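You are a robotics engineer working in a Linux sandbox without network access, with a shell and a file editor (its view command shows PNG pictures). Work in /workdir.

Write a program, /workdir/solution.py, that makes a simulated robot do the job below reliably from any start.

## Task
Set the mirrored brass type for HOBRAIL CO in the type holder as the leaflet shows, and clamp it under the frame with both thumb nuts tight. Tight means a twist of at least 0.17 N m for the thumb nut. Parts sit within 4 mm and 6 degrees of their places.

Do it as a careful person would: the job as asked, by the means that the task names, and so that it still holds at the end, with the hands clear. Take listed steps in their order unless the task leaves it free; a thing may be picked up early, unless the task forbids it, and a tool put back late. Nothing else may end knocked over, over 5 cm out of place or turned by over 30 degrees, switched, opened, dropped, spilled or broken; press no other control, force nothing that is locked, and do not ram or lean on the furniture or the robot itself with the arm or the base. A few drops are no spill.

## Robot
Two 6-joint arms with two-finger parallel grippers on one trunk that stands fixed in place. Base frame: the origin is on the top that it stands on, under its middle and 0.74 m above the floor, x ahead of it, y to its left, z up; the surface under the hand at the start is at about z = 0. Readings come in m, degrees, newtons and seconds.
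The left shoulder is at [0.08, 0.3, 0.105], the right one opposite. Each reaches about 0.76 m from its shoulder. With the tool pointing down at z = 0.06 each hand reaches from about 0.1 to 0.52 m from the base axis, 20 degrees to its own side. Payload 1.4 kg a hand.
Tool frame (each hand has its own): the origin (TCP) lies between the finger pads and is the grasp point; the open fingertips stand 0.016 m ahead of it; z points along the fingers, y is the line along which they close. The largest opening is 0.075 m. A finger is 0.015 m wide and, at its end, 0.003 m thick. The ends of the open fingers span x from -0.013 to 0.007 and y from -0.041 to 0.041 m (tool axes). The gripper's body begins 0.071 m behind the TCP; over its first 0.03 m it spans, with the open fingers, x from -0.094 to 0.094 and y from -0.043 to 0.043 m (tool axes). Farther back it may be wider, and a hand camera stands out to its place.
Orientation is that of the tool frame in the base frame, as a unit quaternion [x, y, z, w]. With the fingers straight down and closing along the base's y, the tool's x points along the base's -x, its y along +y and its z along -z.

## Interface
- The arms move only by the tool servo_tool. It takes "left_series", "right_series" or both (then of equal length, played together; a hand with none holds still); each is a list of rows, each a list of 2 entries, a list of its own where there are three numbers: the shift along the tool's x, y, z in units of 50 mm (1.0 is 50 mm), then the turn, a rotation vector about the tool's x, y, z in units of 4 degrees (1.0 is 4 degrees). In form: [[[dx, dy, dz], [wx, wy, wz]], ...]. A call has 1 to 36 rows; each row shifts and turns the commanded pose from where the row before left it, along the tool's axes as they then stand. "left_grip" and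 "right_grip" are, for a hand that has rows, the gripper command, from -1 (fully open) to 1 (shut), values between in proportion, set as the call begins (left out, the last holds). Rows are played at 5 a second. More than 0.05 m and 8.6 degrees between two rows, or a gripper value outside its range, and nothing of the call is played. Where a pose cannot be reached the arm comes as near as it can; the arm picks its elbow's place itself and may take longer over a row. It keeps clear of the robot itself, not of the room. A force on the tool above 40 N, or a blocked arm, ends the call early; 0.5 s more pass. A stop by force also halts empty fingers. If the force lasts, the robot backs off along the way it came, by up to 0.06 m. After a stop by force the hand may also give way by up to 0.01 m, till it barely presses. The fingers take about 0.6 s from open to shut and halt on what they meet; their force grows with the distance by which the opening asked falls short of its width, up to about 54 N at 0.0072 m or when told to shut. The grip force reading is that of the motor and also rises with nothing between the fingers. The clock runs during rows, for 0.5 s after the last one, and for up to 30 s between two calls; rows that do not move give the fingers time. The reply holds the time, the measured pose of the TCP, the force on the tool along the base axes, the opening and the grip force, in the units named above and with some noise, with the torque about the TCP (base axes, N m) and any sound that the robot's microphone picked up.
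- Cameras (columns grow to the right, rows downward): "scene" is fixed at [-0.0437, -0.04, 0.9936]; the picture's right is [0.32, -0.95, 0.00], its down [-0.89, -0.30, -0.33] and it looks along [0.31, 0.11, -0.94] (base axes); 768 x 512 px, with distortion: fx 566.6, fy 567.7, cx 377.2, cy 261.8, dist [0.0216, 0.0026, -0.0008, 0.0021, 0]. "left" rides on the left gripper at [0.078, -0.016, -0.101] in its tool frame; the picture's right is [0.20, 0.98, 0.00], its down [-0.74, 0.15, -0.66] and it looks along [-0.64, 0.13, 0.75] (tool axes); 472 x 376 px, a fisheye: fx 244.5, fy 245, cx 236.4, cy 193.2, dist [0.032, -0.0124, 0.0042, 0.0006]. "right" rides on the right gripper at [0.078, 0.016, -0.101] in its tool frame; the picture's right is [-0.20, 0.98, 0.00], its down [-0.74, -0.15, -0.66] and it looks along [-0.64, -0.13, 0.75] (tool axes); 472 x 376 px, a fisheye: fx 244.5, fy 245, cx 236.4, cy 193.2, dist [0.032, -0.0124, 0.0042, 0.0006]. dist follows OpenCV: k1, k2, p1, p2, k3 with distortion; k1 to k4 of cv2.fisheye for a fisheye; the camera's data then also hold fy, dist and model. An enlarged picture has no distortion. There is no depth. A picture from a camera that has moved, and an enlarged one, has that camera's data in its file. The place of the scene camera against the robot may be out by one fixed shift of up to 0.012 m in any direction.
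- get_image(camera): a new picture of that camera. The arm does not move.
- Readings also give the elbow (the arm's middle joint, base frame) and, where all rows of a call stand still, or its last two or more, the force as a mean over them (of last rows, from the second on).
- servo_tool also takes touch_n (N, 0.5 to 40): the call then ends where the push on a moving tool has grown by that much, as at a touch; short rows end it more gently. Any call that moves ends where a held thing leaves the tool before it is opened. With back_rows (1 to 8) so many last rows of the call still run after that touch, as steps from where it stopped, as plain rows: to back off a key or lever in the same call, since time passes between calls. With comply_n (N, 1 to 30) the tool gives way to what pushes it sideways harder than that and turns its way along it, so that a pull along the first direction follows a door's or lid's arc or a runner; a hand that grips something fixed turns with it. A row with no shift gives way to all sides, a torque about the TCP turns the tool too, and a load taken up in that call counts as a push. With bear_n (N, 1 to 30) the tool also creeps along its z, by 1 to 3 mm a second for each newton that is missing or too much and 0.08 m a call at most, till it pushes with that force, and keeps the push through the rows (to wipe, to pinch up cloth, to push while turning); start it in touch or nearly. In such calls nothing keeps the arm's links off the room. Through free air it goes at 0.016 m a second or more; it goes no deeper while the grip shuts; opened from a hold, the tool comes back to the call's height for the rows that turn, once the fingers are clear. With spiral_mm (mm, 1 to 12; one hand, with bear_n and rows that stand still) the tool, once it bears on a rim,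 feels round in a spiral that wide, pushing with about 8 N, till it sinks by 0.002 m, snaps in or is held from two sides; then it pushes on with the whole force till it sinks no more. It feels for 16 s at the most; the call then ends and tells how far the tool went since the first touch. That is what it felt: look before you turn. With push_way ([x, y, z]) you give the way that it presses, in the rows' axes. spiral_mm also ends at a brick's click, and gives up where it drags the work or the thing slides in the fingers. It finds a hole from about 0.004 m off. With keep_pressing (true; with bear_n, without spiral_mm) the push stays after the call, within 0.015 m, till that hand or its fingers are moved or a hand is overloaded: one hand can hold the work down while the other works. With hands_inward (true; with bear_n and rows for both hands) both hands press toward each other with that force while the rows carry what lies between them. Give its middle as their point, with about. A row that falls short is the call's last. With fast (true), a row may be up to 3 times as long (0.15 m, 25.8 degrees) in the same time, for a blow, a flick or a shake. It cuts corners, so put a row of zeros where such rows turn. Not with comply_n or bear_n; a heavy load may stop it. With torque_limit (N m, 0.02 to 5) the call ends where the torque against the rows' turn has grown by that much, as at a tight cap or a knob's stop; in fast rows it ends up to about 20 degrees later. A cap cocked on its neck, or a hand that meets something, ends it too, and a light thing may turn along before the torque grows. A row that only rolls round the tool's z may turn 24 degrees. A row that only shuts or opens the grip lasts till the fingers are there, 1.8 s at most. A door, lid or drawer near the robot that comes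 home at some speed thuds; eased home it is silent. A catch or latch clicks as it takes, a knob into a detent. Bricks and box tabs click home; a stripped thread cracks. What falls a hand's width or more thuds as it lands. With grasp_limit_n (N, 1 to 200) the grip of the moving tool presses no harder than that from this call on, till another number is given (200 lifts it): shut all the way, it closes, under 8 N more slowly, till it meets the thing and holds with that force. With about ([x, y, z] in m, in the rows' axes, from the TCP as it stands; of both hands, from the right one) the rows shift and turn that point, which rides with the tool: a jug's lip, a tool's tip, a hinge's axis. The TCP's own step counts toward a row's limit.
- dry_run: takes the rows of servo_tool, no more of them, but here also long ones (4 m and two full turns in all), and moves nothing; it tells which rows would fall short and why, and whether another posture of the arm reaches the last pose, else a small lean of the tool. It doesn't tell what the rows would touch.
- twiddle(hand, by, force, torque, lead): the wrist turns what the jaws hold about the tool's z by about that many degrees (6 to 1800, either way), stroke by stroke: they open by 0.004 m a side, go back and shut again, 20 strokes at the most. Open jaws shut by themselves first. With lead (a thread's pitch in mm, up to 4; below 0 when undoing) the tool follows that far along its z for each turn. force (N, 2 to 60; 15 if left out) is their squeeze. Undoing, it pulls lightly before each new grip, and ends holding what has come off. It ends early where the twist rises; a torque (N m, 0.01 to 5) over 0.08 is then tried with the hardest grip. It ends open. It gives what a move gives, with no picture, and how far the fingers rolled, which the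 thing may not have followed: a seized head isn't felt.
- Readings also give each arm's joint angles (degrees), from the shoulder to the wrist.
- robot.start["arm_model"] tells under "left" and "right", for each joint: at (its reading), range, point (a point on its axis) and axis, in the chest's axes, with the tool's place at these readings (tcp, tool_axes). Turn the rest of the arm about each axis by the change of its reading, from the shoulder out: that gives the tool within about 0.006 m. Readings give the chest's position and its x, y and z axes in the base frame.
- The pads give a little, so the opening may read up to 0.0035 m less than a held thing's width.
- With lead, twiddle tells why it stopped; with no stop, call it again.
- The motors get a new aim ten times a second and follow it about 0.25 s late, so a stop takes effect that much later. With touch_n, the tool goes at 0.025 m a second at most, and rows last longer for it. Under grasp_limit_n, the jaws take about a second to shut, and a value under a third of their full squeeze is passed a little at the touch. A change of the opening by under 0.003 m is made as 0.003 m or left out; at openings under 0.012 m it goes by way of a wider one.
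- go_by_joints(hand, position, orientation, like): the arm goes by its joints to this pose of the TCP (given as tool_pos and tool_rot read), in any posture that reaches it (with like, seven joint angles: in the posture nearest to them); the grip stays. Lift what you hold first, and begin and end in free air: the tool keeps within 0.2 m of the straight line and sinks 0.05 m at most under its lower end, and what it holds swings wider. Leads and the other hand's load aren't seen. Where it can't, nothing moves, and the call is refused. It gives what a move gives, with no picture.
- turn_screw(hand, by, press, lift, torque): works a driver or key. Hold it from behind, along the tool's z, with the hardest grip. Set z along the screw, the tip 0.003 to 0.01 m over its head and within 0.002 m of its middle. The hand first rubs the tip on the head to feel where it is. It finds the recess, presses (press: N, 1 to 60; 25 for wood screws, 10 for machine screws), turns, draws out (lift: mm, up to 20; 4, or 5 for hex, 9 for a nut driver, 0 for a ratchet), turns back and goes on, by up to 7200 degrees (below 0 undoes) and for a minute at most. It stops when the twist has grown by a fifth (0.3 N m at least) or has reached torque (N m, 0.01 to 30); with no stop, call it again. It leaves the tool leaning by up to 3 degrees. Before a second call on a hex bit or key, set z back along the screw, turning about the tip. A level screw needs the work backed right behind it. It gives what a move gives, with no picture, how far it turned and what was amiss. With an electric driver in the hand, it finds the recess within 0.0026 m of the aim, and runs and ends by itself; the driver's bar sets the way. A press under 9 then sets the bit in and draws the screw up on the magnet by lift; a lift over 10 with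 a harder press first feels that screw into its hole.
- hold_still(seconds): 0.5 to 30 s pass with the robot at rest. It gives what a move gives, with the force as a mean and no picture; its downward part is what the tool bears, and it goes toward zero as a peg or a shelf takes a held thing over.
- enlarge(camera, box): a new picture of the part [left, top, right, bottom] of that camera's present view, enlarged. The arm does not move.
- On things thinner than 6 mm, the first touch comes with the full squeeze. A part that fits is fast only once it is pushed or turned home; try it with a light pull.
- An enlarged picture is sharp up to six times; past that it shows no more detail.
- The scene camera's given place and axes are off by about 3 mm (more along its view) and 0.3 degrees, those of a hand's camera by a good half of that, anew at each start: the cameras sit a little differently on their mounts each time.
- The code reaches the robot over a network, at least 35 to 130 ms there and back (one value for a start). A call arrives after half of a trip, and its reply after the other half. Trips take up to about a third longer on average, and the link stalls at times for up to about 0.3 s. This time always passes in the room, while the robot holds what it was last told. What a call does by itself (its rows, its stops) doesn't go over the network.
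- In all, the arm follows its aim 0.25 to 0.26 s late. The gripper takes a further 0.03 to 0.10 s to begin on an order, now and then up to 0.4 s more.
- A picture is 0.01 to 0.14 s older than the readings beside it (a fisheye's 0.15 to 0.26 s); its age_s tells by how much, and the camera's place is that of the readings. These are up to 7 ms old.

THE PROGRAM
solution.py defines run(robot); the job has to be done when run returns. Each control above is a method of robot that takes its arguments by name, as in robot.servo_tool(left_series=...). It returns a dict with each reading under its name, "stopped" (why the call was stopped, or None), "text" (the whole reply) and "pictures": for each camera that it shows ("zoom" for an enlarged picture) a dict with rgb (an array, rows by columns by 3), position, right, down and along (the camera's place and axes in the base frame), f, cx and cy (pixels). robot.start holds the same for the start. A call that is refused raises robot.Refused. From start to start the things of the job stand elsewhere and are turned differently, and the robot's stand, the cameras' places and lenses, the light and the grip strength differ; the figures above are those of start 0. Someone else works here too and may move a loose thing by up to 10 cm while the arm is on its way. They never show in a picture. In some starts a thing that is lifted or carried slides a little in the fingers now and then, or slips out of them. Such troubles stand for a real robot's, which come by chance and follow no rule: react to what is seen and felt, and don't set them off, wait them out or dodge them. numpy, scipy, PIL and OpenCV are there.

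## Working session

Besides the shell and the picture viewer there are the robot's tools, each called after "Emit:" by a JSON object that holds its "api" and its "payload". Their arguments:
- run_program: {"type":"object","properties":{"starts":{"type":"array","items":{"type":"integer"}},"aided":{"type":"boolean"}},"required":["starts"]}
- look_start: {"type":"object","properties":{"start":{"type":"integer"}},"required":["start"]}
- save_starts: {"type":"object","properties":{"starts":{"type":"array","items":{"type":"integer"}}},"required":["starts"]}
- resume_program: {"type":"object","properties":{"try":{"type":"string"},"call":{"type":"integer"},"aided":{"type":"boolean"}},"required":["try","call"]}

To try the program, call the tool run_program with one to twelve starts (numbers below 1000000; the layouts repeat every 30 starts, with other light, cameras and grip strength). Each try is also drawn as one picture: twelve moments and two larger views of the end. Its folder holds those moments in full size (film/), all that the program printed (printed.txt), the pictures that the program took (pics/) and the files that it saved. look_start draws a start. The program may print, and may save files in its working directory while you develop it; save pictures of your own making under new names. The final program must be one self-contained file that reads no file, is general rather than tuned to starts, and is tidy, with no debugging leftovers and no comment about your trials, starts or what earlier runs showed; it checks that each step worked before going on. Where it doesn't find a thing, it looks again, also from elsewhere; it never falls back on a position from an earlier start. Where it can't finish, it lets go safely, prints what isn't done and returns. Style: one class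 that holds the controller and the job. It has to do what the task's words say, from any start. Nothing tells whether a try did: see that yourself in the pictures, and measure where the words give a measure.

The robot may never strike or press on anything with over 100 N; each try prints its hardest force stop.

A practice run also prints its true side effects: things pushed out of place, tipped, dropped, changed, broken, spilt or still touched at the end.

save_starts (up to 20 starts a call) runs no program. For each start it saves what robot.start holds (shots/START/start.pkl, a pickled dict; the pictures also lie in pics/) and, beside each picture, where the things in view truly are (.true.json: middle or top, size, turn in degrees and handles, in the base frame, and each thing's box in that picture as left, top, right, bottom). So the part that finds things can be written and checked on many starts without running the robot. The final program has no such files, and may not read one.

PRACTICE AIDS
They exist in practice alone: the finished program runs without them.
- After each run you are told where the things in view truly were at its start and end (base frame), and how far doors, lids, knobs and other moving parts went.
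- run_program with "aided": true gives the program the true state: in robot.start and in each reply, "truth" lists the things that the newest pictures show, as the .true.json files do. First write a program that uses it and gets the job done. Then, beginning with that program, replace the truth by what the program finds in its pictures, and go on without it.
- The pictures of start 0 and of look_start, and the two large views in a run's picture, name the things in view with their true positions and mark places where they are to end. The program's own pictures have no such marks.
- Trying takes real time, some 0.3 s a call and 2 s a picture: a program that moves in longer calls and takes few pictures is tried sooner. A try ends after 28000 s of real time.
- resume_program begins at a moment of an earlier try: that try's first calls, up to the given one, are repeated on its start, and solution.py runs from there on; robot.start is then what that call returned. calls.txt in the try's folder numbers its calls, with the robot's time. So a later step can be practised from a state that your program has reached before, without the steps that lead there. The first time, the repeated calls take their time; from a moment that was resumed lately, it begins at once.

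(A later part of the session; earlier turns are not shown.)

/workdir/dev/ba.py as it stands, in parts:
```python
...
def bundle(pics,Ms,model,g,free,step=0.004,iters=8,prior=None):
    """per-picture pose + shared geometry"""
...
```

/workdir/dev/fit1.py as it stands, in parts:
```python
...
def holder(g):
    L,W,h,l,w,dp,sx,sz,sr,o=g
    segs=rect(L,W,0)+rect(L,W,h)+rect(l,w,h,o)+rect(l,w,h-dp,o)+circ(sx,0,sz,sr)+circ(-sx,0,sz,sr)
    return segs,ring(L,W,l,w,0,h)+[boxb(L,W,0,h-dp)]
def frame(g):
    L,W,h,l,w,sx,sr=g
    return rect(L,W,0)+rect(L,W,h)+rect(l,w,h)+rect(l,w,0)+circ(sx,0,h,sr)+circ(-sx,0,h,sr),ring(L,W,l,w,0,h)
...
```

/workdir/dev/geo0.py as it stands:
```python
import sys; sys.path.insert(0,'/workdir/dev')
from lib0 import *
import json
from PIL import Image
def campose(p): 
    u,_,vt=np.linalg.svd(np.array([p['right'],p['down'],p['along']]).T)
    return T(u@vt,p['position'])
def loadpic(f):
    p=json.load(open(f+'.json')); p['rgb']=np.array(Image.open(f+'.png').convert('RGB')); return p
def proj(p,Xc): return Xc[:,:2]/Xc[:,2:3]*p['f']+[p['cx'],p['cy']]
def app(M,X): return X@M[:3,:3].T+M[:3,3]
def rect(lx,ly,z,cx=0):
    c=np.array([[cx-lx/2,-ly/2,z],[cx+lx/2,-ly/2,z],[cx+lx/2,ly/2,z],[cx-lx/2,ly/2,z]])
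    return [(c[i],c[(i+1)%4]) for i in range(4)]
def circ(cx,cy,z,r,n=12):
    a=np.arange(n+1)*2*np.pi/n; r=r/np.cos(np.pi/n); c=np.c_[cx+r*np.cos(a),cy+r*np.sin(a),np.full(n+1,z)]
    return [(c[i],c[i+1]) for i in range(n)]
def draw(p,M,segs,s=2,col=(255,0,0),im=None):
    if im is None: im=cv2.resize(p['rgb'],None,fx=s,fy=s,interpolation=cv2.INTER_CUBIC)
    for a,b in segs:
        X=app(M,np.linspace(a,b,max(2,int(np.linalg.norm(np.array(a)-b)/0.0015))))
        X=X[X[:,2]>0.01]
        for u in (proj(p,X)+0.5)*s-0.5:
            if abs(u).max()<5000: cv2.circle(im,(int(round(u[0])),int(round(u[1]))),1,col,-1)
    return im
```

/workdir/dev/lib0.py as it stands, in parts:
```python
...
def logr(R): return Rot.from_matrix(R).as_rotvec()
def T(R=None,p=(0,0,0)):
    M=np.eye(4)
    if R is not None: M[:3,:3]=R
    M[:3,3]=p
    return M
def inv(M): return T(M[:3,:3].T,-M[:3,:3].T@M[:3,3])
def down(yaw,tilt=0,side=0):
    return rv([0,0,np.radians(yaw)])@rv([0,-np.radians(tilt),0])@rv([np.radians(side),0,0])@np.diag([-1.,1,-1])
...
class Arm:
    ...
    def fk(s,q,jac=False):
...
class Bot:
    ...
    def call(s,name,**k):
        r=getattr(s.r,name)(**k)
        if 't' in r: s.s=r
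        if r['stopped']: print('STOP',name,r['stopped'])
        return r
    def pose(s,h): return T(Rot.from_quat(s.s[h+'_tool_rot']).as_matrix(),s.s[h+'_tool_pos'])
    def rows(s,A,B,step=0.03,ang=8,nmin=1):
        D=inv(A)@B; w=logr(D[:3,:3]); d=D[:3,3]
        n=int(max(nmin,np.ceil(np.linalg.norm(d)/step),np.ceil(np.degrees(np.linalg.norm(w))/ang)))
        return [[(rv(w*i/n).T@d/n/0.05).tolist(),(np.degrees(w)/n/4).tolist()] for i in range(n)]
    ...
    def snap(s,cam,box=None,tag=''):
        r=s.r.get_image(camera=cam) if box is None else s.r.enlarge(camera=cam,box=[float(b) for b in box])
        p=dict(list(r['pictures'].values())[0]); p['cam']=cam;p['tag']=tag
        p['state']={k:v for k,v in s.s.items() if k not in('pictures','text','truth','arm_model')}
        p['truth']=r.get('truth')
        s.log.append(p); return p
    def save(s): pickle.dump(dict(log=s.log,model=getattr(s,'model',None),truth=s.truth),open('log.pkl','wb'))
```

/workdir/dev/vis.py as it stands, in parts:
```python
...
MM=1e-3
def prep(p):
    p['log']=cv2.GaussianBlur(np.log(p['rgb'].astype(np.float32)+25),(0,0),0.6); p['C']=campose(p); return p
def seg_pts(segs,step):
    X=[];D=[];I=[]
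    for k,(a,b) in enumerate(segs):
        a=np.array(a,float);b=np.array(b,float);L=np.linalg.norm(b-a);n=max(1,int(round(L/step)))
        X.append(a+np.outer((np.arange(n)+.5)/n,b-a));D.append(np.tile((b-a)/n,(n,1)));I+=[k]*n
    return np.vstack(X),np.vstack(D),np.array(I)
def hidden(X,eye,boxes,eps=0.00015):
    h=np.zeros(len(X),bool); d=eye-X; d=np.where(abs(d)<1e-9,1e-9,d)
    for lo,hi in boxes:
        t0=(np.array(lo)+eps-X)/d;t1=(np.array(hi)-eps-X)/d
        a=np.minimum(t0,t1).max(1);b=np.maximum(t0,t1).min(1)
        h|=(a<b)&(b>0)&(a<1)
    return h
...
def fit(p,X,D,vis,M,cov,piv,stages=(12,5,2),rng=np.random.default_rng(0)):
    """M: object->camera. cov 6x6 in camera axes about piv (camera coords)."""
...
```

View /workdir/dev/a.png

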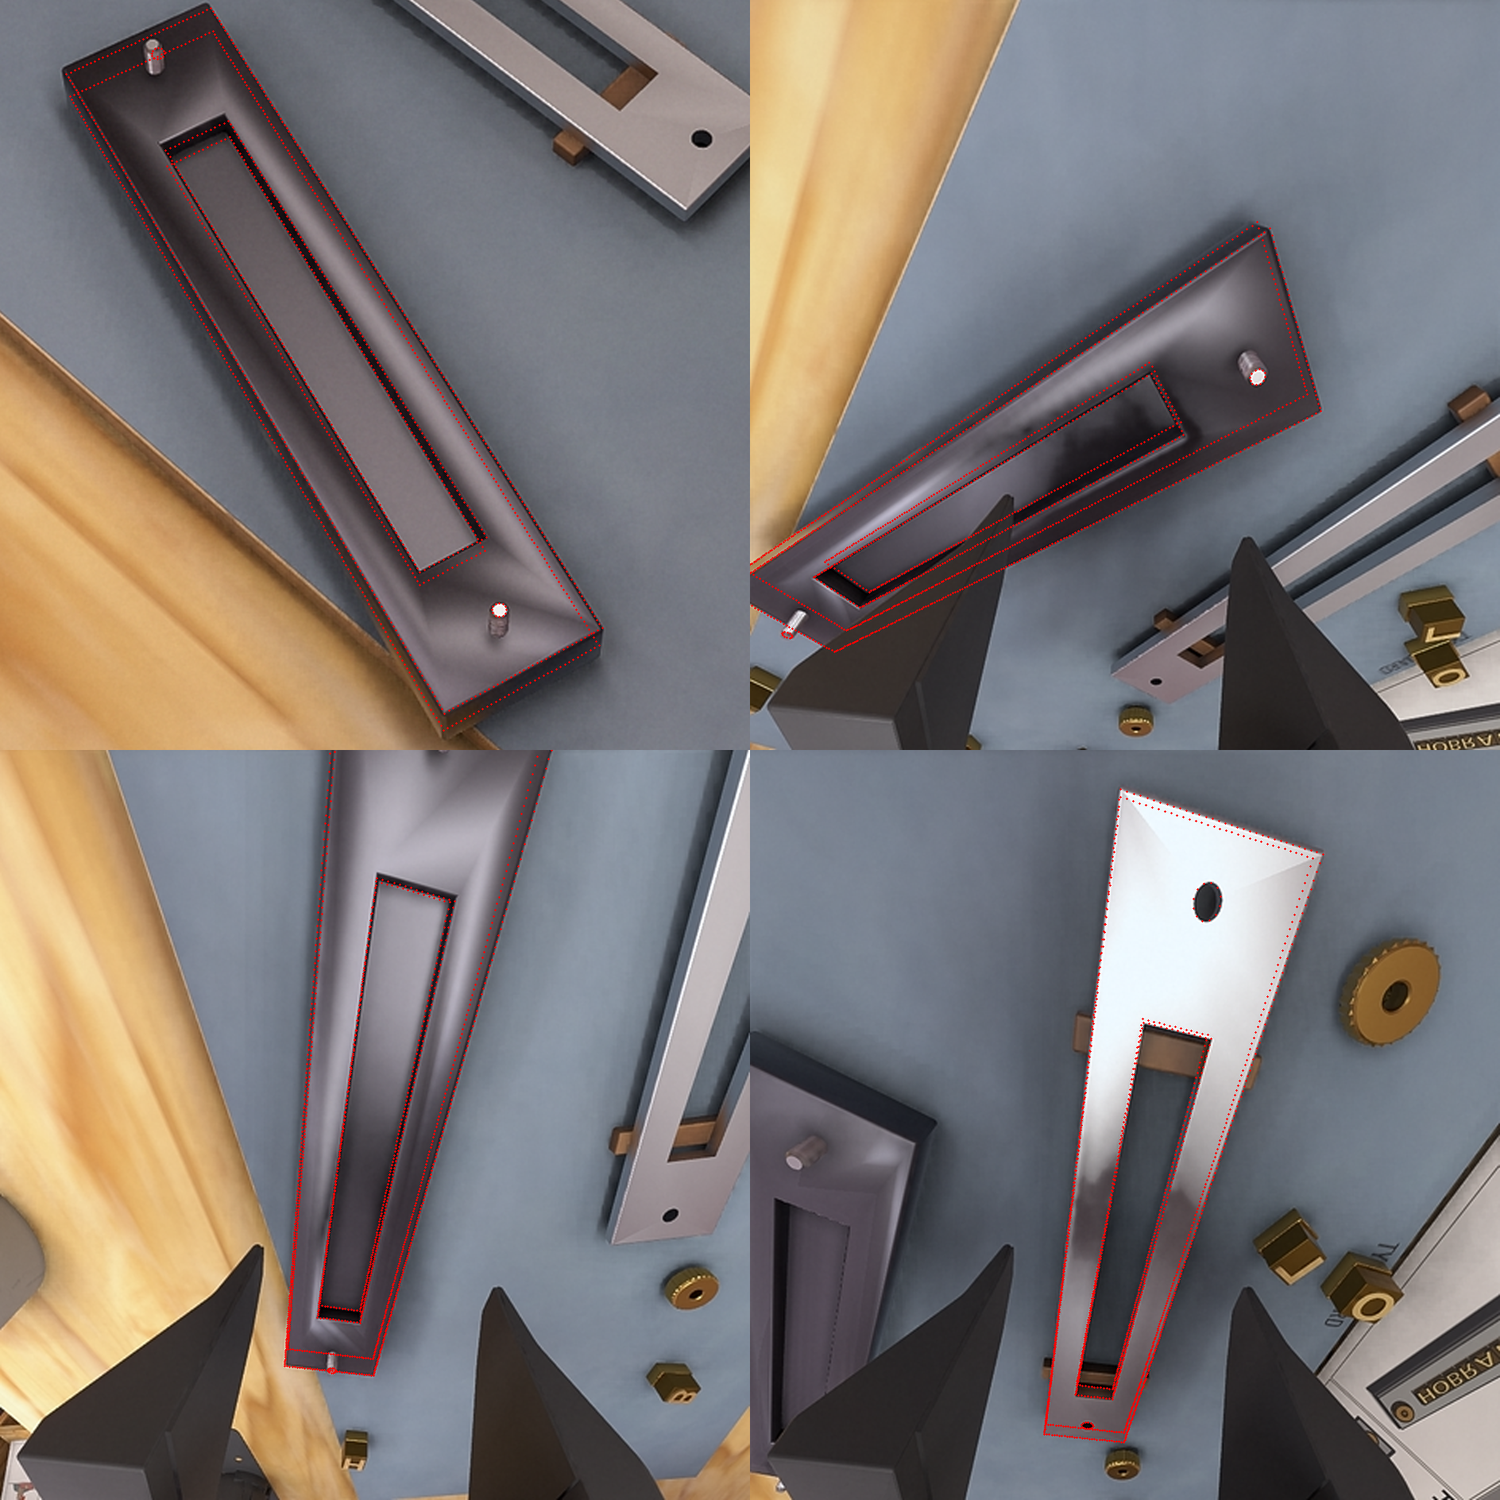

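```bash
cd /workdir; cat >> dev/lib0.py <<'EOF'
def ik(arm,B,q0=None):
    if q0 is None:
        d=B[:2,3]-arm.pt[0][:2]; hd=np.arctan2(d[1],d[0]); yaw=np.arctan2(-B[1,0],-B[0,0])
        roll=(yaw-hd+np.pi)%(2*np.pi)-np.pi
        q0=np.array([hd*arm.ax[0][2],.4,1.5,1.2,np.pi/2,roll*arm.ax[5][2]])
    q=q0.copy()
    for i in range(25):
        M,Jm=arm.fk(q,True); e=np.r_[B[:3,3]-M[:3,3],logr(B[:3,:3]@M[:3,:3].T)]
        if abs(e).max()<1e-4: return q,np.degrees(min((q-arm.rng[:,0]).min(),(arm.rng[:,1]-q).min()))
        dq=np.linalg.solve(Jm.T@Jm+1e-5*np.eye(6),Jm.T@e); q=q+dq/max(1,abs(dq).max()/.5)
    return q,-99
MOUNT={}
def fishbox(b,h,P,rad):
    c=b.fish[h]; 
    if h not in MOUNT:
        s=b.r.start; tool=T(Rot.from_quat(s[h+'_tool_rot']).as_matrix(),s[h+'_tool_pos'])
        MOUNT[h]=inv(tool)@T(np.array([c['right'],c['down'],c['along']]).T,c['position'])
    C=b.pose(h)@MOUNT[h]; x=C[:3,:3].T@(np.array(P)-C[:3,3])
    th=np.arctan2(np.hypot(x[0],x[1]),x[2]); k=c['dist']; td=th*(1+k[0]*th**2+k[1]*th**4+k[2]*th**6+k[3]*th**8)
    u=x[:2]/np.hypot(x[0],x[1])*td*[c['f'],c['fy']]+[c['cx'],c['cy']]; r=rad/np.linalg.norm(x)*c['f']
    return [max(0,u[0]-r),max(0,u[1]-r),min(472,u[0]+r),min(376,u[1]+r)]
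EOF
cat > solution.py <<'EOF'
import sys; sys.path.insert(0,'/workdir/dev')
from lib0 import *
def run(robot):
    b=Bot(robot); rng=np.random.default_rng(1)
    arms={h:Arm(b.model[h],np.array([0,0,0.105])) for h in('left','right')}
    th=lambda n:[t for t in b.truth if n in t['name']]
    H=th('holder')[0]; F=th('frame')[0]
    def reach(h,B):
        q,m=ik(arms[h],B)
        if m<4: return False
        q0=np.radians(np.array(b.s[h+'_joint angles'])[J]); rows=[]; A=b.pose(h)
        n=int(np.degrees(abs(q-q0).max())/5)+2
        for i in range(1,n+1):
            N=arms[h].fk(q0+(q-q0)*i/n) if i<n else B
            N[2,3]=max(N[2,3],0.085) if i<n else N[2,3]
            rows+=b.rows(A,N,0.045); A=N
        rows+=[[[0,0,0],[0,0,0]]]*3
        for i in range(0,len(rows),36): b.call('servo_tool',**{h+'_series':rows[i:i+36]})
        return True
    for h,sg in(('left',1),('right',-1)):
        home=b.pose(h); k=0
        while k<26:
            t=(H,F)[k%2]; a=np.radians(t['yaw']); P=np.array(t['centre'])+np.array([np.cos(a),np.sin(a),0])*rng.uniform(-.15,.15)+np.r_[rng.uniform(-.04,.04,2),0]
            yaw=rng.uniform(-180,180); P[2]=rng.uniform(.085,.13); tilt=rng.choice([0,0,0,10,20])
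            d=np.array(t['centre'][:2])-P[:2]
            if d@[np.cos(np.radians(yaw)),np.sin(np.radians(yaw))]<-.05 or P[0]<.17 or P[1]*sg<-.08: continue
            if not reach(h,T(down(yaw,tilt),P)): continue
            k+=1
            b.snap(h,[0,0,472,376],'wide'); b.snap(h,[90,0,380,240],'mid')
        # close-ups
        for t in th('block')+th('nut'):
            P=np.array(t['centre'])
            if P[1]*sg<0: continue
            d=P[:2]-[.06,.3*sg]; hd=np.degrees(np.arctan2(d[1],d[0]))
            for dy,off,z in((0,.035,.075),(70,.035,.075),(-70,-.03,.07)):
                y=np.radians(hd+dy)
                for tilt in (0,15,25):
                    Q=np.r_[P[:2]+(off-tilt*.0016)*np.array([np.cos(y),np.sin(y)]),z+.01]
                    if Q[0]<.5 and reach(h,T(down(hd+dy,tilt),Q)):
                        b.snap(h,fishbox(b,h,P,.03),t['name']); break
        for e in(-1,1):
            a=np.radians(H['yaw']); P=np.array(H['centre'])+np.array([np.cos(a),np.sin(a),0])*e*.1
            for dy in (0,90,180,270):
                y=np.radians(H['yaw']+dy); Q=np.r_[P[:2]-.06*np.array([np.cos(y),np.sin(y)]),.085]
                if Q[0]>.13 and reach(h,T(down(H['yaw']+dy,15),Q)): b.snap(h,fishbox(b,h,P,.05),'end')
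        reach(h,T(down(30*sg),(.3,.42*sg,.11)))
    b.save()
EOF
```

```text
(no output)
```

Emit:
{"api": "run_program", "payload": {"starts": [11,4,3], "aided": true}}

```text
start 11: the program ran to its end; ended at 462 s after 241 calls; force stops 0; side effects: none; picture: runs/007_start11/film.png
truly, at the start (base frame, m): type holder middle [0.275, 0.09, 0.03], turned -90.0 degrees; letter h block middle [0.312, -0.283, 0.024], turned -13.0 degrees; letter o block middle [0.269, 0.446, 0.024], turned -33.0 degrees; letter b block middle [0.446, -0.166, 0.024], turned -10.0 degrees; letter r block middle [0.449, 0.392, 0.024], turned 66.0 degrees; letter a block middle [0.217, 0.33, 0.024], turned -130.0 degrees; letter i block middle [0.474, 0.015, 0.024], turned -42.0 degrees; letter l block middle [0.329, 0.023, 0.024], turned -150.0 degrees; spacer block middle [0.29, 0.335, 0.024], turned -90.0 degrees; letter c block middle [0.213, -0.189, 0.024], turned -146.0 degrees; letter o block middle [0.482, 0.28, 0.024], turned -91.0 degrees; clamp frame middle [0.38, 0.09, 0.024], turned -90.0 degrees; thumb nut middle [0.478, 0.181, 0.02], turned -115.0 degrees; thumb nut middle [0.33, -0.051, 0.02], turned -90.0 degrees; type board middle [0.345, 0.09, 0.01], turned -90.0 degrees; blue t-shirt middle [0.282, -0.519, 0.032], its own corners (two of the hem, then the upper outer ends) [[0.361, -0.515, 0.001], [0.289, -0.523, 0.001], [0.233, -0.421, 0.001], [0.337, -0.596, 0.001]], the middle of its top edge [0.198, -0.497, 0.005], 20% lying open
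truly, at the end (base frame, m): type holder middle [0.275, 0.09, 0.03], turned -90.0 degrees; letter h block middle [0.312, -0.283, 0.024], turned -13.0 degrees; letter o block middle [0.269, 0.446, 0.024], turned -33.0 degrees; letter b block middle [0.446, -0.166, 0.024], turned -10.0 degrees; letter r block middle [0.449, 0.392, 0.024], turned 66.0 degrees; letter a block middle [0.217, 0.33, 0.024], turned -130.0 degrees; letter i block middle [0.474, 0.015, 0.024], turned -42.0 degrees; letter l block middle [0.329, 0.023, 0.024], turned -150.0 degrees; spacer block middle [0.29, 0.335, 0.024], turned -90.0 degrees; letter o block middle [0.482, 0.28, 0.024], turned -91.0 degrees; clamp frame middle [0.38, 0.09, 0.024], turned -90.0 degrees; thumb nut middle [0.478, 0.181, 0.02], turned -115.0 degrees; thumb nut middle [0.33, -0.051, 0.02], turned -90.0 degrees; blue t-shirt middle [0.282, -0.519, 0.032], its own corners (two of the hem, then the upper outer ends) [[0.361, -0.515, 0.001], [0.289, -0.523, 0.001], [0.233, -0.421, 0.001], [0.337, -0.596, 0.001]], the middle of its top edge [0.198, -0.497, 0.005], 20% lying open; type board middle [0.345, 0.09, 0.01], turned -90.0 degrees; type leaflet middle [0.615, 0.09, 0.133], turned -90.0 degrees

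start 4: the program ran to its end; ended at 470 s after 249 calls; force stops 0; side effects: none; picture: runs/007_start4/film.png
truly, at the start (base frame, m): type holder middle [0.276, 0.061, 0.03], turned 73.0 degrees; letter h block middle [0.293, -0.244, 0.024], turned -132.0 degrees; letter o block middle [0.243, 0.342, 0.024], turned 30.0 degrees; letter b block middle [0.34, -0.213, 0.024], turned 6.0 degrees; letter r block middle [0.382, 0.348, 0.024], turned 101.0 degrees; letter a block middle [0.29, 0.28, 0.024], turned -90.0 degrees; letter i block middle [0.475, -0.127, 0.024], turned 5.0 degrees; letter l block middle [0.389, -0.07, 0.024], turned 179.0 degrees; spacer block middle [0.203, 0.316, 0.024], turned 175.0 degrees; letter c block middle [0.252, -0.165, 0.024], turned -170.0 degrees; letter o block middle [0.474, 0.078, 0.024], turned -149.0 degrees; clamp frame middle [0.38, 0.09, 0.024], turned -90.0 degrees; thumb nut middle [0.478, 0.182, 0.02], turned 154.0 degrees; thumb nut middle [0.442, 0.004, 0.02], turned 20.0 degrees; type board middle [0.345, 0.09, 0.01], turned -90.0 degrees; blue t-shirt middle [0.282, -0.519, 0.032], its own corners (two of the hem, then the upper outer ends) [[0.361, -0.515, 0.001], [0.289, -0.523, 0.001], [0.233, -0.421, 0.001], [0.337, -0.596, 0.001]], the middle of its top edge [0.198, -0.497, 0.005], 20% lying open
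truly, at the end (base frame, m): type holder middle [0.276, 0.061, 0.03], turned 73.0 degrees; letter h block middle [0.293, -0.244, 0.024], turned -132.0 degrees; letter o block middle [0.243, 0.342, 0.024], turned 30.0 degrees; letter b block middle [0.34, -0.213, 0.024], turned 6.0 degrees; letter r block middle [0.382, 0.348, 0.024], turned 101.0 degrees; letter a block middle [0.29, 0.28, 0.024], turned -90.0 degrees; letter i block middle [0.475, -0.127, 0.024], turned 5.0 degrees; letter l block middle [0.389, -0.07, 0.024], turned 179.0 degrees; spacer block middle [0.203, 0.316, 0.024], turned 175.0 degrees; letter c block middle [0.252, -0.165, 0.024], turned -170.0 degrees; letter o block middle [0.474, 0.078, 0.024], turned -149.0 degrees; clamp frame middle [0.38, 0.09, 0.024], turned -90.0 degrees; thumb nut middle [0.478, 0.182, 0.02], turned 154.0 degrees; thumb nut middle [0.442, 0.004, 0.02], turned 20.0 degrees; blue t-shirt middle [0.282, -0.519, 0.032], its own corners (two of the hem, then the upper outer ends) [[0.361, -0.515, 0.001], [0.289, -0.523, 0.001], [0.233, -0.421, 0.001], [0.337, -0.596, 0.001]], the middle of its top edge [0.198, -0.497, 0.005], 20% lying open; type board middle [0.345, 0.09, 0.01], turned -90.0 degrees

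start 3: the program ran to its end; ended at 452 s after 248 calls; force stops 0; side effects: none; picture: runs/007_start3/film.png
truly, at the start (base frame, m): type holder middle [0.222, -0.054, 0.03], turned -90.0 degrees; letter h block middle [0.197, -0.368, 0.024], turned 26.0 degrees; letter o block middle [0.244, 0.287, 0.024], turned 82.0 degrees; letter b block middle [0.351, -0.369, 0.024], turned 148.0 degrees; letter r block middle [0.297, 0.275, 0.024], turned -118.0 degrees; letter a block middle [0.13, 0.177, 0.024], turned -23.0 degrees; letter i block middle [0.384, -0.144, 0.024], turned 136.0 degrees; letter l block middle [0.336, -0.228, 0.024], turned 43.0 degrees; spacer block middle [0.237, 0.158, 0.024], turned 165.0 degrees; letter c block middle [0.261, -0.316, 0.024], turned 150.0 degrees; letter o block middle [0.427, 0.105, 0.024], turned 45.0 degrees; clamp frame middle [0.327, -0.053, 0.024], turned -90.0 degrees; thumb nut middle [0.427, -0.15, 0.02], turned -31.0 degrees; thumb nut middle [0.424, -0.069, 0.02], turned 101.0 degrees; type leaflet middle [0.565, -0.06, 0.133], turned -90.0 degrees; type board middle [0.292, -0.053, 0.01], turned -90.0 degrees
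truly, at the end (base frame, m): type holder middle [0.222, -0.054, 0.03], turned -90.0 degrees; letter h block middle [0.197, -0.368, 0.024], turned 26.0 degrees; letter o block middle [0.244, 0.287, 0.024], turned 82.0 degrees; letter b block middle [0.351, -0.369, 0.024], turned 148.0 degrees; letter r block middle [0.297, 0.275, 0.024], turned -118.0 degrees; letter a block middle [0.13, 0.177, 0.024], turned -23.0 degrees; letter i block middle [0.384, -0.144, 0.024], turned 136.0 degrees; letter l block middle [0.336, -0.228, 0.024], turned 43.0 degrees; letter c block middle [0.261, -0.316, 0.024], turned 150.0 degrees; letter o block middle [0.427, 0.105, 0.024], turned 45.0 degrees; clamp frame middle [0.327, -0.053, 0.024], turned -90.0 degrees; thumb nut middle [0.427, -0.15, 0.02], turned -31.0 degrees; thumb nut middle [0.424, -0.069, 0.02], turned 101.0 degrees; blue t-shirt middle [0.232, -0.669, 0.032], its own corners (two of the hem, then the upper outer ends) [[0.311, -0.665, 0.001], [0.239, -0.673, 0.001], [0.183, -0.571, 0.001], [0.287, -0.746, 0.001]], the middle of its top edge [0.148, -0.647, 0.005], 20% lying open; type board middle [0.292, -0.053, 0.01], turned -90.0 degrees; type leaflet middle [0.572, -0.054, 0.133], turned -92.0 degrees
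```

```bash
cd /workdir; ls -la --time-style=full-iso runs/007*/log.pkl runs/007*/solution.py; cat runs/007*/printed.txt; grep -h -o '"name": "type leaflet[^}]*}' shots/*/pics/*.true.json | sort -u | head -5; python3 - <<'EOF'
import pickle,sys
from PIL import Image
L=pickle.load(open('runs/007_start11/log.pkl','rb'))['log']
S=[p for p in L if p['tag'] not in('wide','mid')]
W=Image.new('RGB',(236*8,236*((len(S)+7)//8)))
for j,p in enumerate(S):
    W.paste(Image.fromarray(p['rgb']).resize((236,236),Image.LANCZOS),((j%8)*236,(j//8)*236))
W.save('dev/a.png')
EOF
```

```text
-rw-r--r-- 1 agent agent 97441960 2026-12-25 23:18:25.029966776 +0000 runs/007_start11/log.pkl
-rw-r--r-- 1 agent agent     2488 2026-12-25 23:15:18.255003792 +0000 runs/007_start11/solution.py
-rw-r--r-- 1 agent agent 99444246 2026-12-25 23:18:26.249966821 +0000 runs/007_start3/log.pkl
-rw-r--r-- 1 agent agent     2488 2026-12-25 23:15:18.347287327 +0000 runs/007_start3/solution.py
-rw-r--r-- 1 agent agent 98786677 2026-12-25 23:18:25.757966803 +0000 runs/007_start4/log.pkl
-rw-r--r-- 1 agent agent     2488 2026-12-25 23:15:18.047861014 +0000 runs/007_start4/solution.py
"name": "type leaflet", "centre": [0.565, -0.01, 0.133], "size": [0.42, 0.193, 0.265], "yaw": -90.0, "tilt": 0, "foot_top_z": [0.0, 0.265], "box": [-44, 80, 175, 467]}
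"name": "type leaflet", "centre": [0.565, -0.01, 0.133], "size": [0.42, 0.193, 0.265], "yaw": -90.0, "tilt": 0, "foot_top_z": [0.0, 0.265], "box": [203, -2, 489, 143]}
"name": "type leaflet", "centre": [0.565, -0.01, 0.133], "size": [0.42, 0.193, 0.265], "yaw": -90.0, "tilt": 0, "foot_top_z": [0.0, 0.265], "box": [286, 103, 519, 459]}
"name": "type leaflet", "centre": [0.565, -0.06, 0.133], "size": [0.42, 0.193, 0.265], "yaw": -90.0, "tilt": 0, "foot_top_z": [0.0, 0.265], "box": [-47, 116, 152, 467]}
"name": "type leaflet", "centre": [0.565, -0.06, 0.133], "size": [0.42, 0.193, 0.265], "yaw": -90.0, "tilt": 0, "foot_top_z": [0.0, 0.265], "box": [121, 35, 337, 277]}
```

View /workdir/dev/a.png

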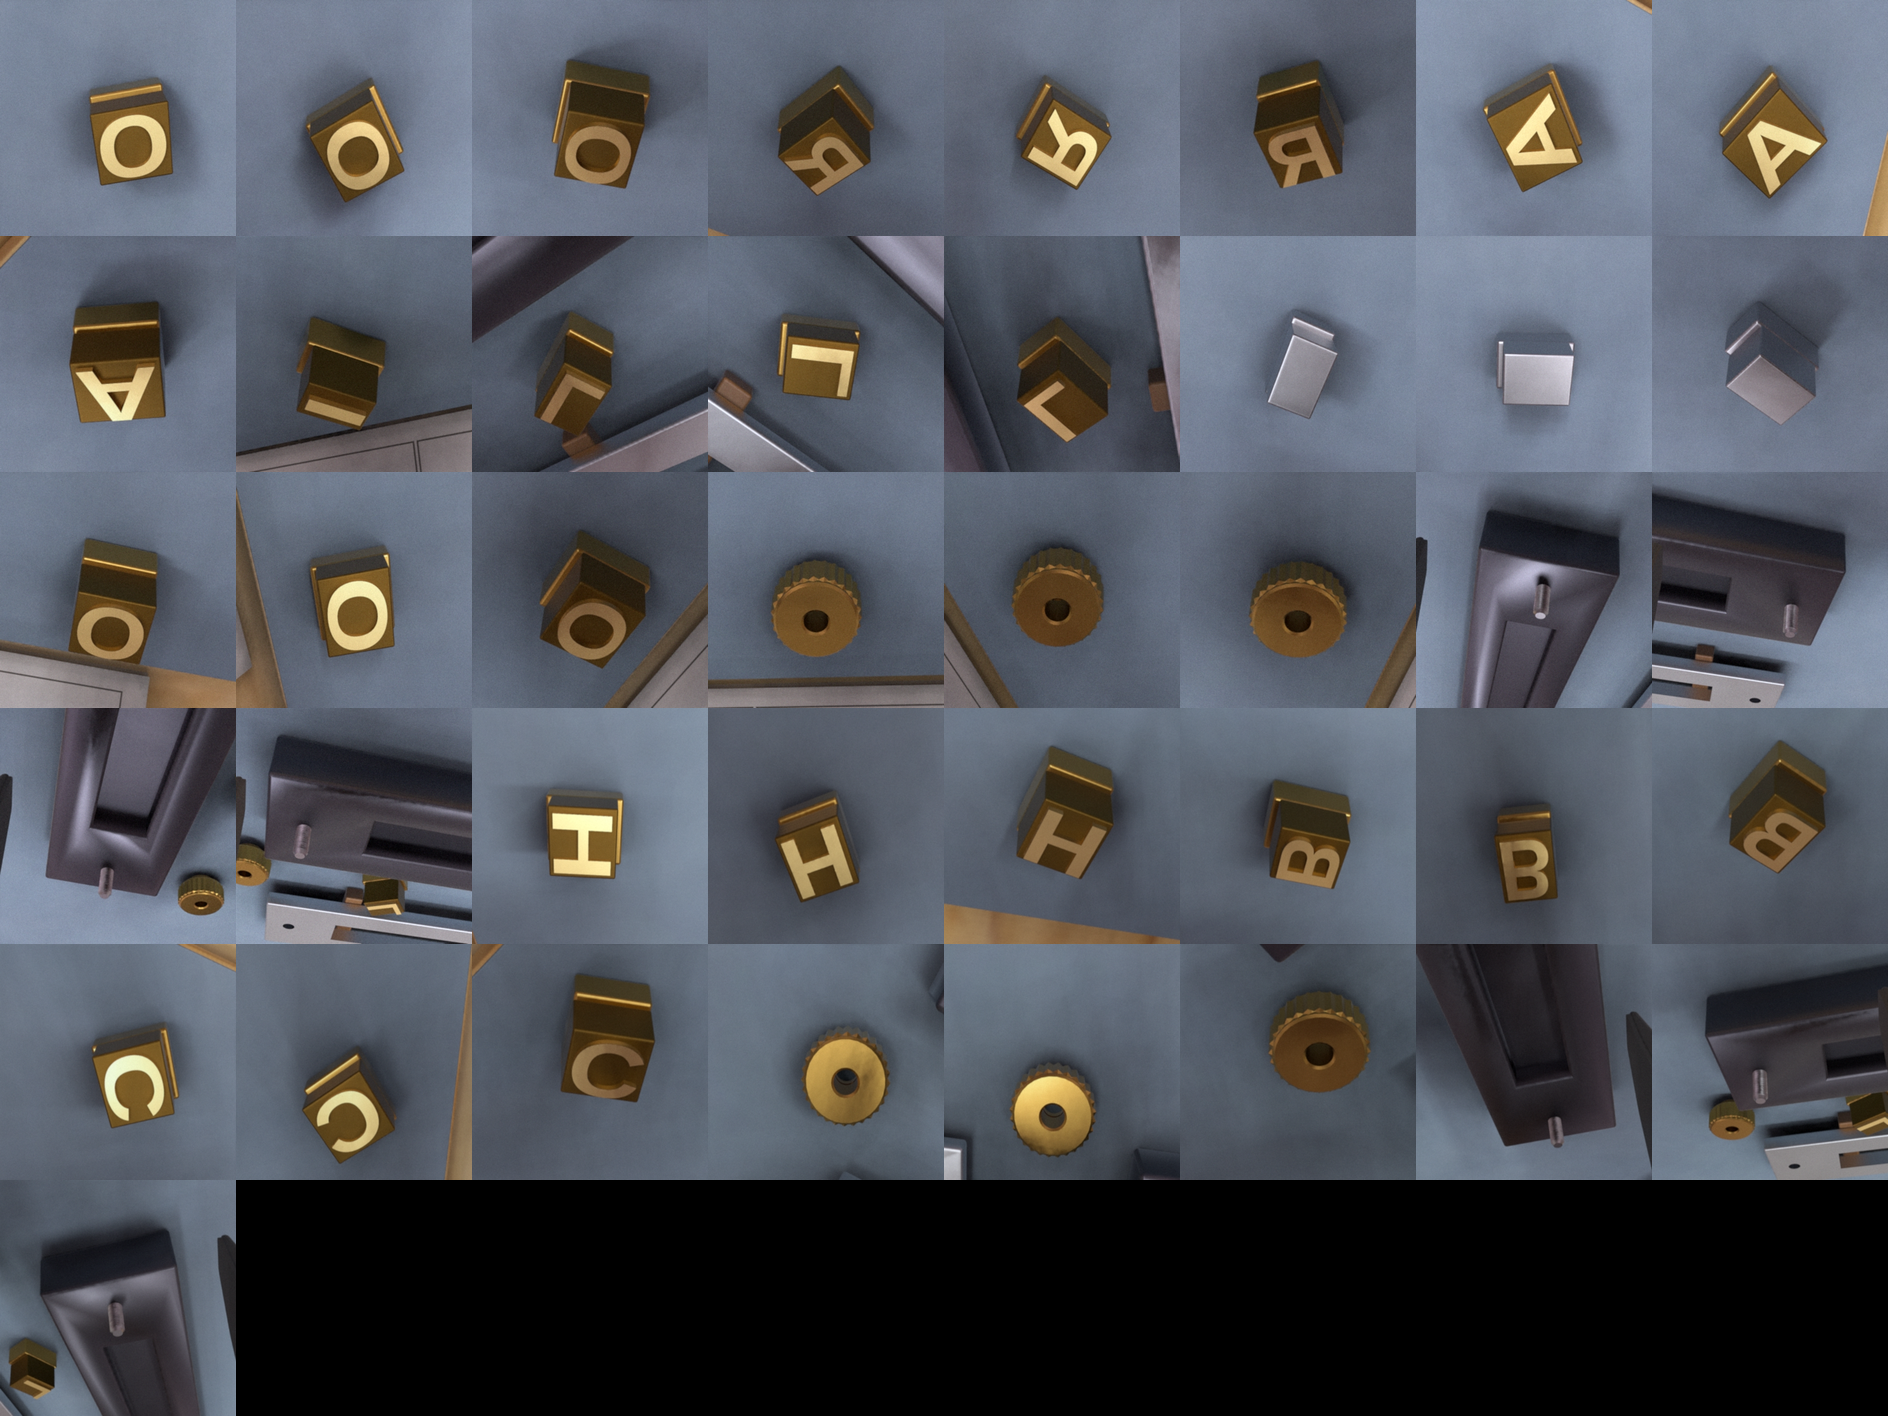

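```bash
cd /workdir; cat > dev/fit2.py <<'EOF'
from vis import *
from fit1 import holder,frame
from ba import bundle
np.set_printoptions(precision=2,suppress=True,linewidth=200)
gh=np.array([261,56,20,174,24,10,114.5,36,2.3,0.])*MM; gf=np.array([257,50,8,174,21,114.5,3.4])*MM
def tpose(t,z): return T(rv([0,0,np.radians(t['yaw'])]),[t['centre'][0],t['centre'][1],z])
def both(H,F):
    out=[]
    for (s,b),P in((holder(gh),H),(frame(gf),F)):
        X,D,I=seg_pts(s,0.005); out.append((X,D,b,P))
    X=np.vstack([app(P,X) for X,D,b,P in out]);D=np.vstack([D@P[:3,:3].T for X,D,b,P in out])
    return X,D,lambda e:np.concatenate([~hidden(x,app(inv(P),e),b) for x,_,b,P in out])
def toolpose(p): st=p['state'];h=p['cam']; return T(Rot.from_quat(st[h+'_tool_rot']).as_matrix(),st[h+'_tool_pos'])
if __name__=='__main__':
  for s in (11,4,3):
    d=pickle.load(open(f'runs/007_start{s}/log.pkl','rb')); L=d['log']
    H=tpose([t for t in d['truth'] if 'holder' in t['name']][0],.012);F=tpose([t for t in d['truth'] if 'frame' in t['name']][0],.02)
    X,D,vis=both(H,F); out=[]
    for i,p in enumerate(L):
        if p['tag'] not in('mid','end'): continue
        prep(p); C=p['C'];tool=toolpose(p);piv=app(inv(C),tool[:3,3])
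        best=None
        for rep in range(3):
            r=fit(p,X,D,vis,inv(C),np.diag([.006]*3+[.04]*3)**2,piv,stages=(12,5,2) if p['tag']=='mid' else (25,10,4,2))
            if best is None or r[1]>best[1]: best=r
        M,sc,o=best; true=inv(M)@inv(C)@tool; sd=np.sqrt(np.diag(np.linalg.inv(o['A'])))
        if s==11: print(i,p['cam'],p['tag'],round(sc,2),o['ok'].sum(),'pos',(true[:3,3]-tool[:3,3])*1000,'rot',np.degrees(logr(true[:3,:3]@tool[:3,:3].T)),np.array(p['state'][p['cam']+'_joint angles'])[J])
        out.append((i,M,sc,o['A'],piv)); del p['log']
    pickle.dump((H,F,out),open(f'dev/fit_{s}.pkl','wb'))
EOF
python3 dev/fit2.py
```

```text
1 left mid 0.69 351 pos [-1.54  7.95 -6.43] rot [ 0.69 -1.84  1.87] [  61.8   17.9   85.4   77.    89.6 -107.9]
3 left mid 0.78 530 pos [-2.4   1.32 -3.98] rot [1.07 0.01 1.44] [ 32.   13.4  93.1  57.7  77.8 -37.8]
5 left mid 0.72 654 pos [-2.65  4.28 -4.13] rot [ 0.72 -0.43  1.35] [  31.8   -2.9  110.2   72.6   89.6 -106.2]
7 left mid 0.74 639 pos [-1.55  4.26 -2.93] rot [ 0.95 -0.4   1.64] [ 34.1  16.3  90.7  72.8  90.1 -81.3]
9 left mid 0.77 498 pos [ 1.03  2.37 -1.66] rot [0.88 0.68 1.16] [ 30.4   1.7 108.2  70.7  90.   77.9]
11 left mid 0.8 451 pos [-0.2   1.15 -3.09] rot [ 1.05 -0.23  1.34] [25.9 26.8 74.  78.5 90.1 10.4]
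13 left mid 0.75 651 pos [-0.94  3.24 -1.65] rot [ 1.37 -0.17  1.78] [ 38.7   2.1 105.5  73.2  89.8 -28.4]
15 left mid 0.83 266 pos [ 2.03  4.48 -4.24] rot [ 0.86 -0.06  1.63] [ 44.6  30.   72.5  61.7 102.6  38.5]
17 left mid 0.73 654 pos [-2.7   2.24 -3.  ] rot [0.91 0.11 1.5 ] [ 23.1  -9.2 113.5  68.9  82.6 -50.2]
19 left mid 0.64 516 pos [-1.42  1.51 -3.19] rot [ 0.76 -0.06  1.52] [ 22.7  28.9  68.7  82.2  89.7 -50.8]
21 left mid 0.73 605 pos [-0.09  2.92 -0.38] rot [0.65 0.88 1.46] [ 28.6   8.8 101.9  70.2  90.  -10.4]
23 left mid 0.74 637 pos [-3.04  2.29 -3.25] rot [0.86 0.05 1.33] [ 24.   12.3  88.9  77.   80.4 -83.3]
25 left mid 0.76 641 pos [-0.6   2.43 -3.51] rot [ 1.33 -0.15  1.86] [ 37.6   4.1 103.1  63.1  88.6  -5.3]
27 left mid 0.69 652 pos [-1.64 -0.57 -2.66] rot [0.43 0.8  1.12] [  2.5   7.1  97.2  69.6  71.2 -73.6]
29 left mid 0.73 618 pos [-0.35  3.39 -4.4 ] rot [ 0.88 -0.55  1.67] [ 37.3  12.6  89.3  77.7  89.2 -33.6]
31 left mid 0.66 516 pos [-0.39  1.3  -2.52] rot [0.77 0.17 1.27] [ 20.6  17.9  84.5  77.9  90.4 -20.2]
33 left mid 0.74 395 pos [-0.29  2.76 -3.75] rot [ 1.08 -0.31  1.58] [ 21.2  -6.6 112.   74.7  90.3  36.2]
35 left mid 0.72 657 pos [-0.17  6.   -4.4 ] rot [ 0.98 -1.31  1.53] [ 37.4  23.4  79.4  76.8  90.  100.3]
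37 left mid 0.77 470 pos [-0.54  0.37  0.31] rot [0.81 1.33 1.51] [ 27.1   4.4 106.9  60.5  94.8  30.5]
39 left mid 0.71 630 pos [-2.19  4.57 -2.8 ] rot [ 1.16 -0.73  1.75] [ 33.6  14.5  93.8  70.   80.4 -83.3]
41 left mid 0.77 602 pos [-1.75  2.39 -5.43] rot [ 0.71 -0.27  1.23] [ 28.8  -4.3 113.9  65.4  81.2 -56.4]
43 left mid 0.65 533 pos [-1.83  2.67 -2.06] rot [ 0.81 -1.37  1.74] [ 29.7  25.4  81.9  72.2  90.2 -35.9]
45 left mid 0.66 652 pos [ 2.1   4.98 -3.62] rot [ 0.95 -0.43  1.33] [53.9 23.7 78.9 78.1 89.8 75.8]
47 left mid 0.69 641 pos [-1.64  1.69 -3.38] rot [ 0.64 -0.07  1.31] [ 26.2  21.1  85.6  72.9  90.1 -57.6]
49 left mid 0.7 634 pos [ 2.02  5.54 -4.93] rot [ 1.05 -0.75  1.4 ] [48.7 18.9 86.  75.  89.7 46.2]
51 left mid 0.7 612 pos [-3.16  1.35 -2.96] rot [ 1.22 -1.15  1.34] [ 38.8  26.4  71.5  81.8  90.2 -40.8]
74 left end 0.76 157 pos [-1.53  1.72 -3.86] rot [0.35 1.45 1.34] [ 13.1 -11.4 123.1  65.2  75.6 -76.9]
75 left end 0.71 172 pos [ 2.75  5.32 -7.95] rot [ 0.33 -0.77  1.25] [ 35.2 -22.  130.2  59.2  98.4  34.1]
76 left end 0.69 107 pos [-1.54  1.89 -2.71] rot [ 3.51 -0.81  2.16] [ 49.1   9.7 102.4  56.5  80.4 -39.5]
77 left end 0.72 216 pos [ 4.41  5.1  -7.98] rot [ 1.1  -1.18  1.73] [ 63.3  14.6  96.1  62.2 103.1  62.4]
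79 right mid 0.7 570 pos [ 6.28 -6.72 -5.96] rot [-2.3  -0.57 -2.46] [55.6 36.8 60.3 82.6 89.8 60.9]
81 right mid 0.8 339 pos [ 5.29 -5.58 -2.95] rot [-1.68  0.2  -2.23] [40.8 36.8 60.8 82.5 90.3 62.3]
83 right mid 0.64 460 pos [  2.91 -12.24   1.02] rot [-0.74  1.31 -1.61] [ 56.4  14.1  94.5  72.   90.  -22.5]
85 right mid 0.71 651 pos [-2.56 -5.46 -0.85] rot [-1.82  1.06 -2.13] [ 31.8  30.7  66.   76.7  71.2 -72.6]
87 right mid 0.73 493 pos [ 6.35 -2.13  3.57] rot [-2.61  1.9  -2.82] [50.7 29.5 68.  83.1 89.3 60.8]
89 right mid 0.69 491 pos [-2.1  -5.12 -3.39] rot [-1.6   0.62 -2.16] [ 41.6  43.1  46.2  73.8  78.9 -34. ]
91 right mid 0.62 649 pos [-0.35 -8.96 -3.07] rot [-2.39  0.22 -2.52] [ 47.7  15.   92.7  68.9  80.3 -67.8]
93 right mid 0.72 653 pos [-1.47 -5.99 -3.4 ] rot [-2.12  1.12 -2.03] [ 40.7  25.   74.8  68.4  73.6 -56. ]
95 right mid 0.73 378 pos [ 6.81 -8.41 -4.88] rot [-1.48 -0.95 -2.33] [ 60.9  20.   86.2  72.5 109.1  85. ]
97 right mid 0.71 395 pos [ 3.91 -7.16 -2.69] rot [-1.51 -0.74 -2.21] [41.  40.  55.6 83.7 90.5 87.7]
99 right mid 0.68 563 pos [  2.08 -10.27  -6.11] rot [-2.81 -0.38 -2.53] [ 61.6  23.4  83.   68.2  82.3 -51.9]
101 right mid 0.63 569 pos [-2.94 -8.92  0.52] rot [-0.96 -1.38 -2.6 ] [ 42.3  35.3  63.7  80.2  89.1 -86.9]
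103 right mid 0.65 600 pos [ 3.05 -6.43  1.24] rot [-2.47  0.86 -2.54] [61.5 37.7 62.8 79.9 90.  -1.6]
105 right mid 0.65 630 pos [-1.83 -8.47  0.74] rot [-2.42 -0.74 -1.99] [  43.2   25.3   73.6   81.4   90.2 -112.7]
107 right mid 0.71 636 pos [ 0.46 -8.68 -5.73] rot [-2.39 -0.5  -2.47] [ 56.9  32.7  60.   78.8  84.4 -35.2]
109 right mid 0.66 652 pos [-1.59 -8.28 -1.93] rot [-2.49  0.27 -2.21] [ 42.3  35.3  64.6  77.6  70.  -83.9]
111 right mid 0.69 367 pos [ 7.48 -6.32 -0.61] rot [-2.1   1.25 -2.49] [51.7 21.9 88.1 70.7 89.6 99.3]
113 right mid 0.83 236 pos [ 3.31 -4.98 -2.75] rot [-1.21 -0.16 -2.2 ] [40.4 31.3 69.  72.7 97.5 47.1]
115 right mid 0.69 532 pos [ -0.7  -11.71  -3.91] rot [-2.32 -1.23 -2.48] [  54.8   19.6   84.2   76.5   90.1 -108.3]
117 right mid 0.61 516 pos [ 0.21 -5.78 -3.32] rot [-0.56  0.48 -2.22] [42.6 30.9 67.4 71.6 88.8 -7.7]
119 right mid 0.74 459 pos [  0.76 -11.3   -6.96] rot [-2.42 -1.72 -2.65] [ 66.1  25.8  75.9  78.1  89.5 -88.9]
121 right mid 0.83 157 pos [ 0.74 -4.29 -1.13] rot [-0.64 -1.46 -1.99] [35.6 34.9 61.2 77.  97.2 47.5]
123 right mid 0.59 473 pos [ -0.16 -10.39  -3.52] rot [-2.55 -0.28 -2.55] [ 48.4  11.5 100.1  69.5  80.6 -95.1]
125 right mid 0.77 340 pos [ 2.97 -3.52 -1.79] rot [-1.24  0.25 -1.99] [38.8 38.1 58.6 82.9 89.5 21.9]
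127 right mid 0.65 500 pos [ 4.77 -4.87 -0.57] rot [-2.26  1.21 -2.76] [48.3 40.1 58.  82.1 89.9 11.7]
129 right mid 0.67 601 pos [-1.83 -7.38 -2.53] rot [-2.34  0.7  -2.08] [ 39.2  25.6  75.6  78.6  70.7 -88.2]
142 right end 0.69 117 pos [ 3.02 -9.75 -6.51] rot [-3.18 -0.31 -2.49] [ 63.   47.9  44.2  74.   83.6 -25.8]
143 right end 0.47 176 pos [ 2.32 -8.58 -9.67] rot [-1.73 -4.84 -0.81] [ 62.5  11.2 100.9  61.1 102.7  60.7]
144 right end 0.67 145 pos [ 0.58 -6.77 -4.2 ] rot [-1.76  1.51 -2.19] [ 46.9   6.5 105.9  56.4  80.5 -41.5]
```

```bash
cd /workdir; cat > dev/fit3.py <<'EOF'
from fit2 import *
pics=[];Mh=[];Mf=[];tag=[]
for s in (11,4,3):
    L=pickle.load(open(f'runs/007_start{s}/log.pkl','rb'))['log']; H,F,out=pickle.load(open(f'dev/fit_{s}.pkl','rb'))
    for i,M,sc,A,piv in out:
        if sc>.66 and (L[i]['tag']=='end' or i%4==1): pics.append(prep(L[i]));Mh.append(M@H);Mf.append(M@F);tag.append(L[i]['tag'])
print(len(pics))
g,M2=bundle(pics,list(Mh),holder,gh,[1,2,3,4,5,6,7,8,9],iters=14)
g,M2=bundle(pics,M2,holder,g,[1,2,3,4,5,6,7,8,9],iters=14)
g2,M3=bundle(pics,list(Mf),frame,gf,[1,2,3,4,5,6],iters=14)
ims=[draw(pics[i],M2[i],holder(g)[0]) for i in range(len(pics)) if tag[i]=='end'][:4]
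Image.fromarray(np.vstack([np.hstack(ims[:2]),np.hstack(ims[2:])])).resize((1500,1500),Image.LANCZOS).save('dev/a.png')
EOF
python3 dev/fit3.py
```

```text
65
[261.    55.15  20.88 174.12  23.47   9.83 114.67  35.93   2.03   0.04] sd [0.04 0.04 0.07 0.02 0.03 0.03 0.05 0.02 0.03]
[261.    55.11  21.23 174.38  23.43   9.82 114.88  36.04   2.04  -0.09] sd [0.04 0.04 0.07 0.02 0.03 0.03 0.05 0.02 0.03]
[257.    49.37   8.02 174.93  20.18 114.9    3.09] sd [0.06 0.03 0.12 0.04 0.05 0.03]
```

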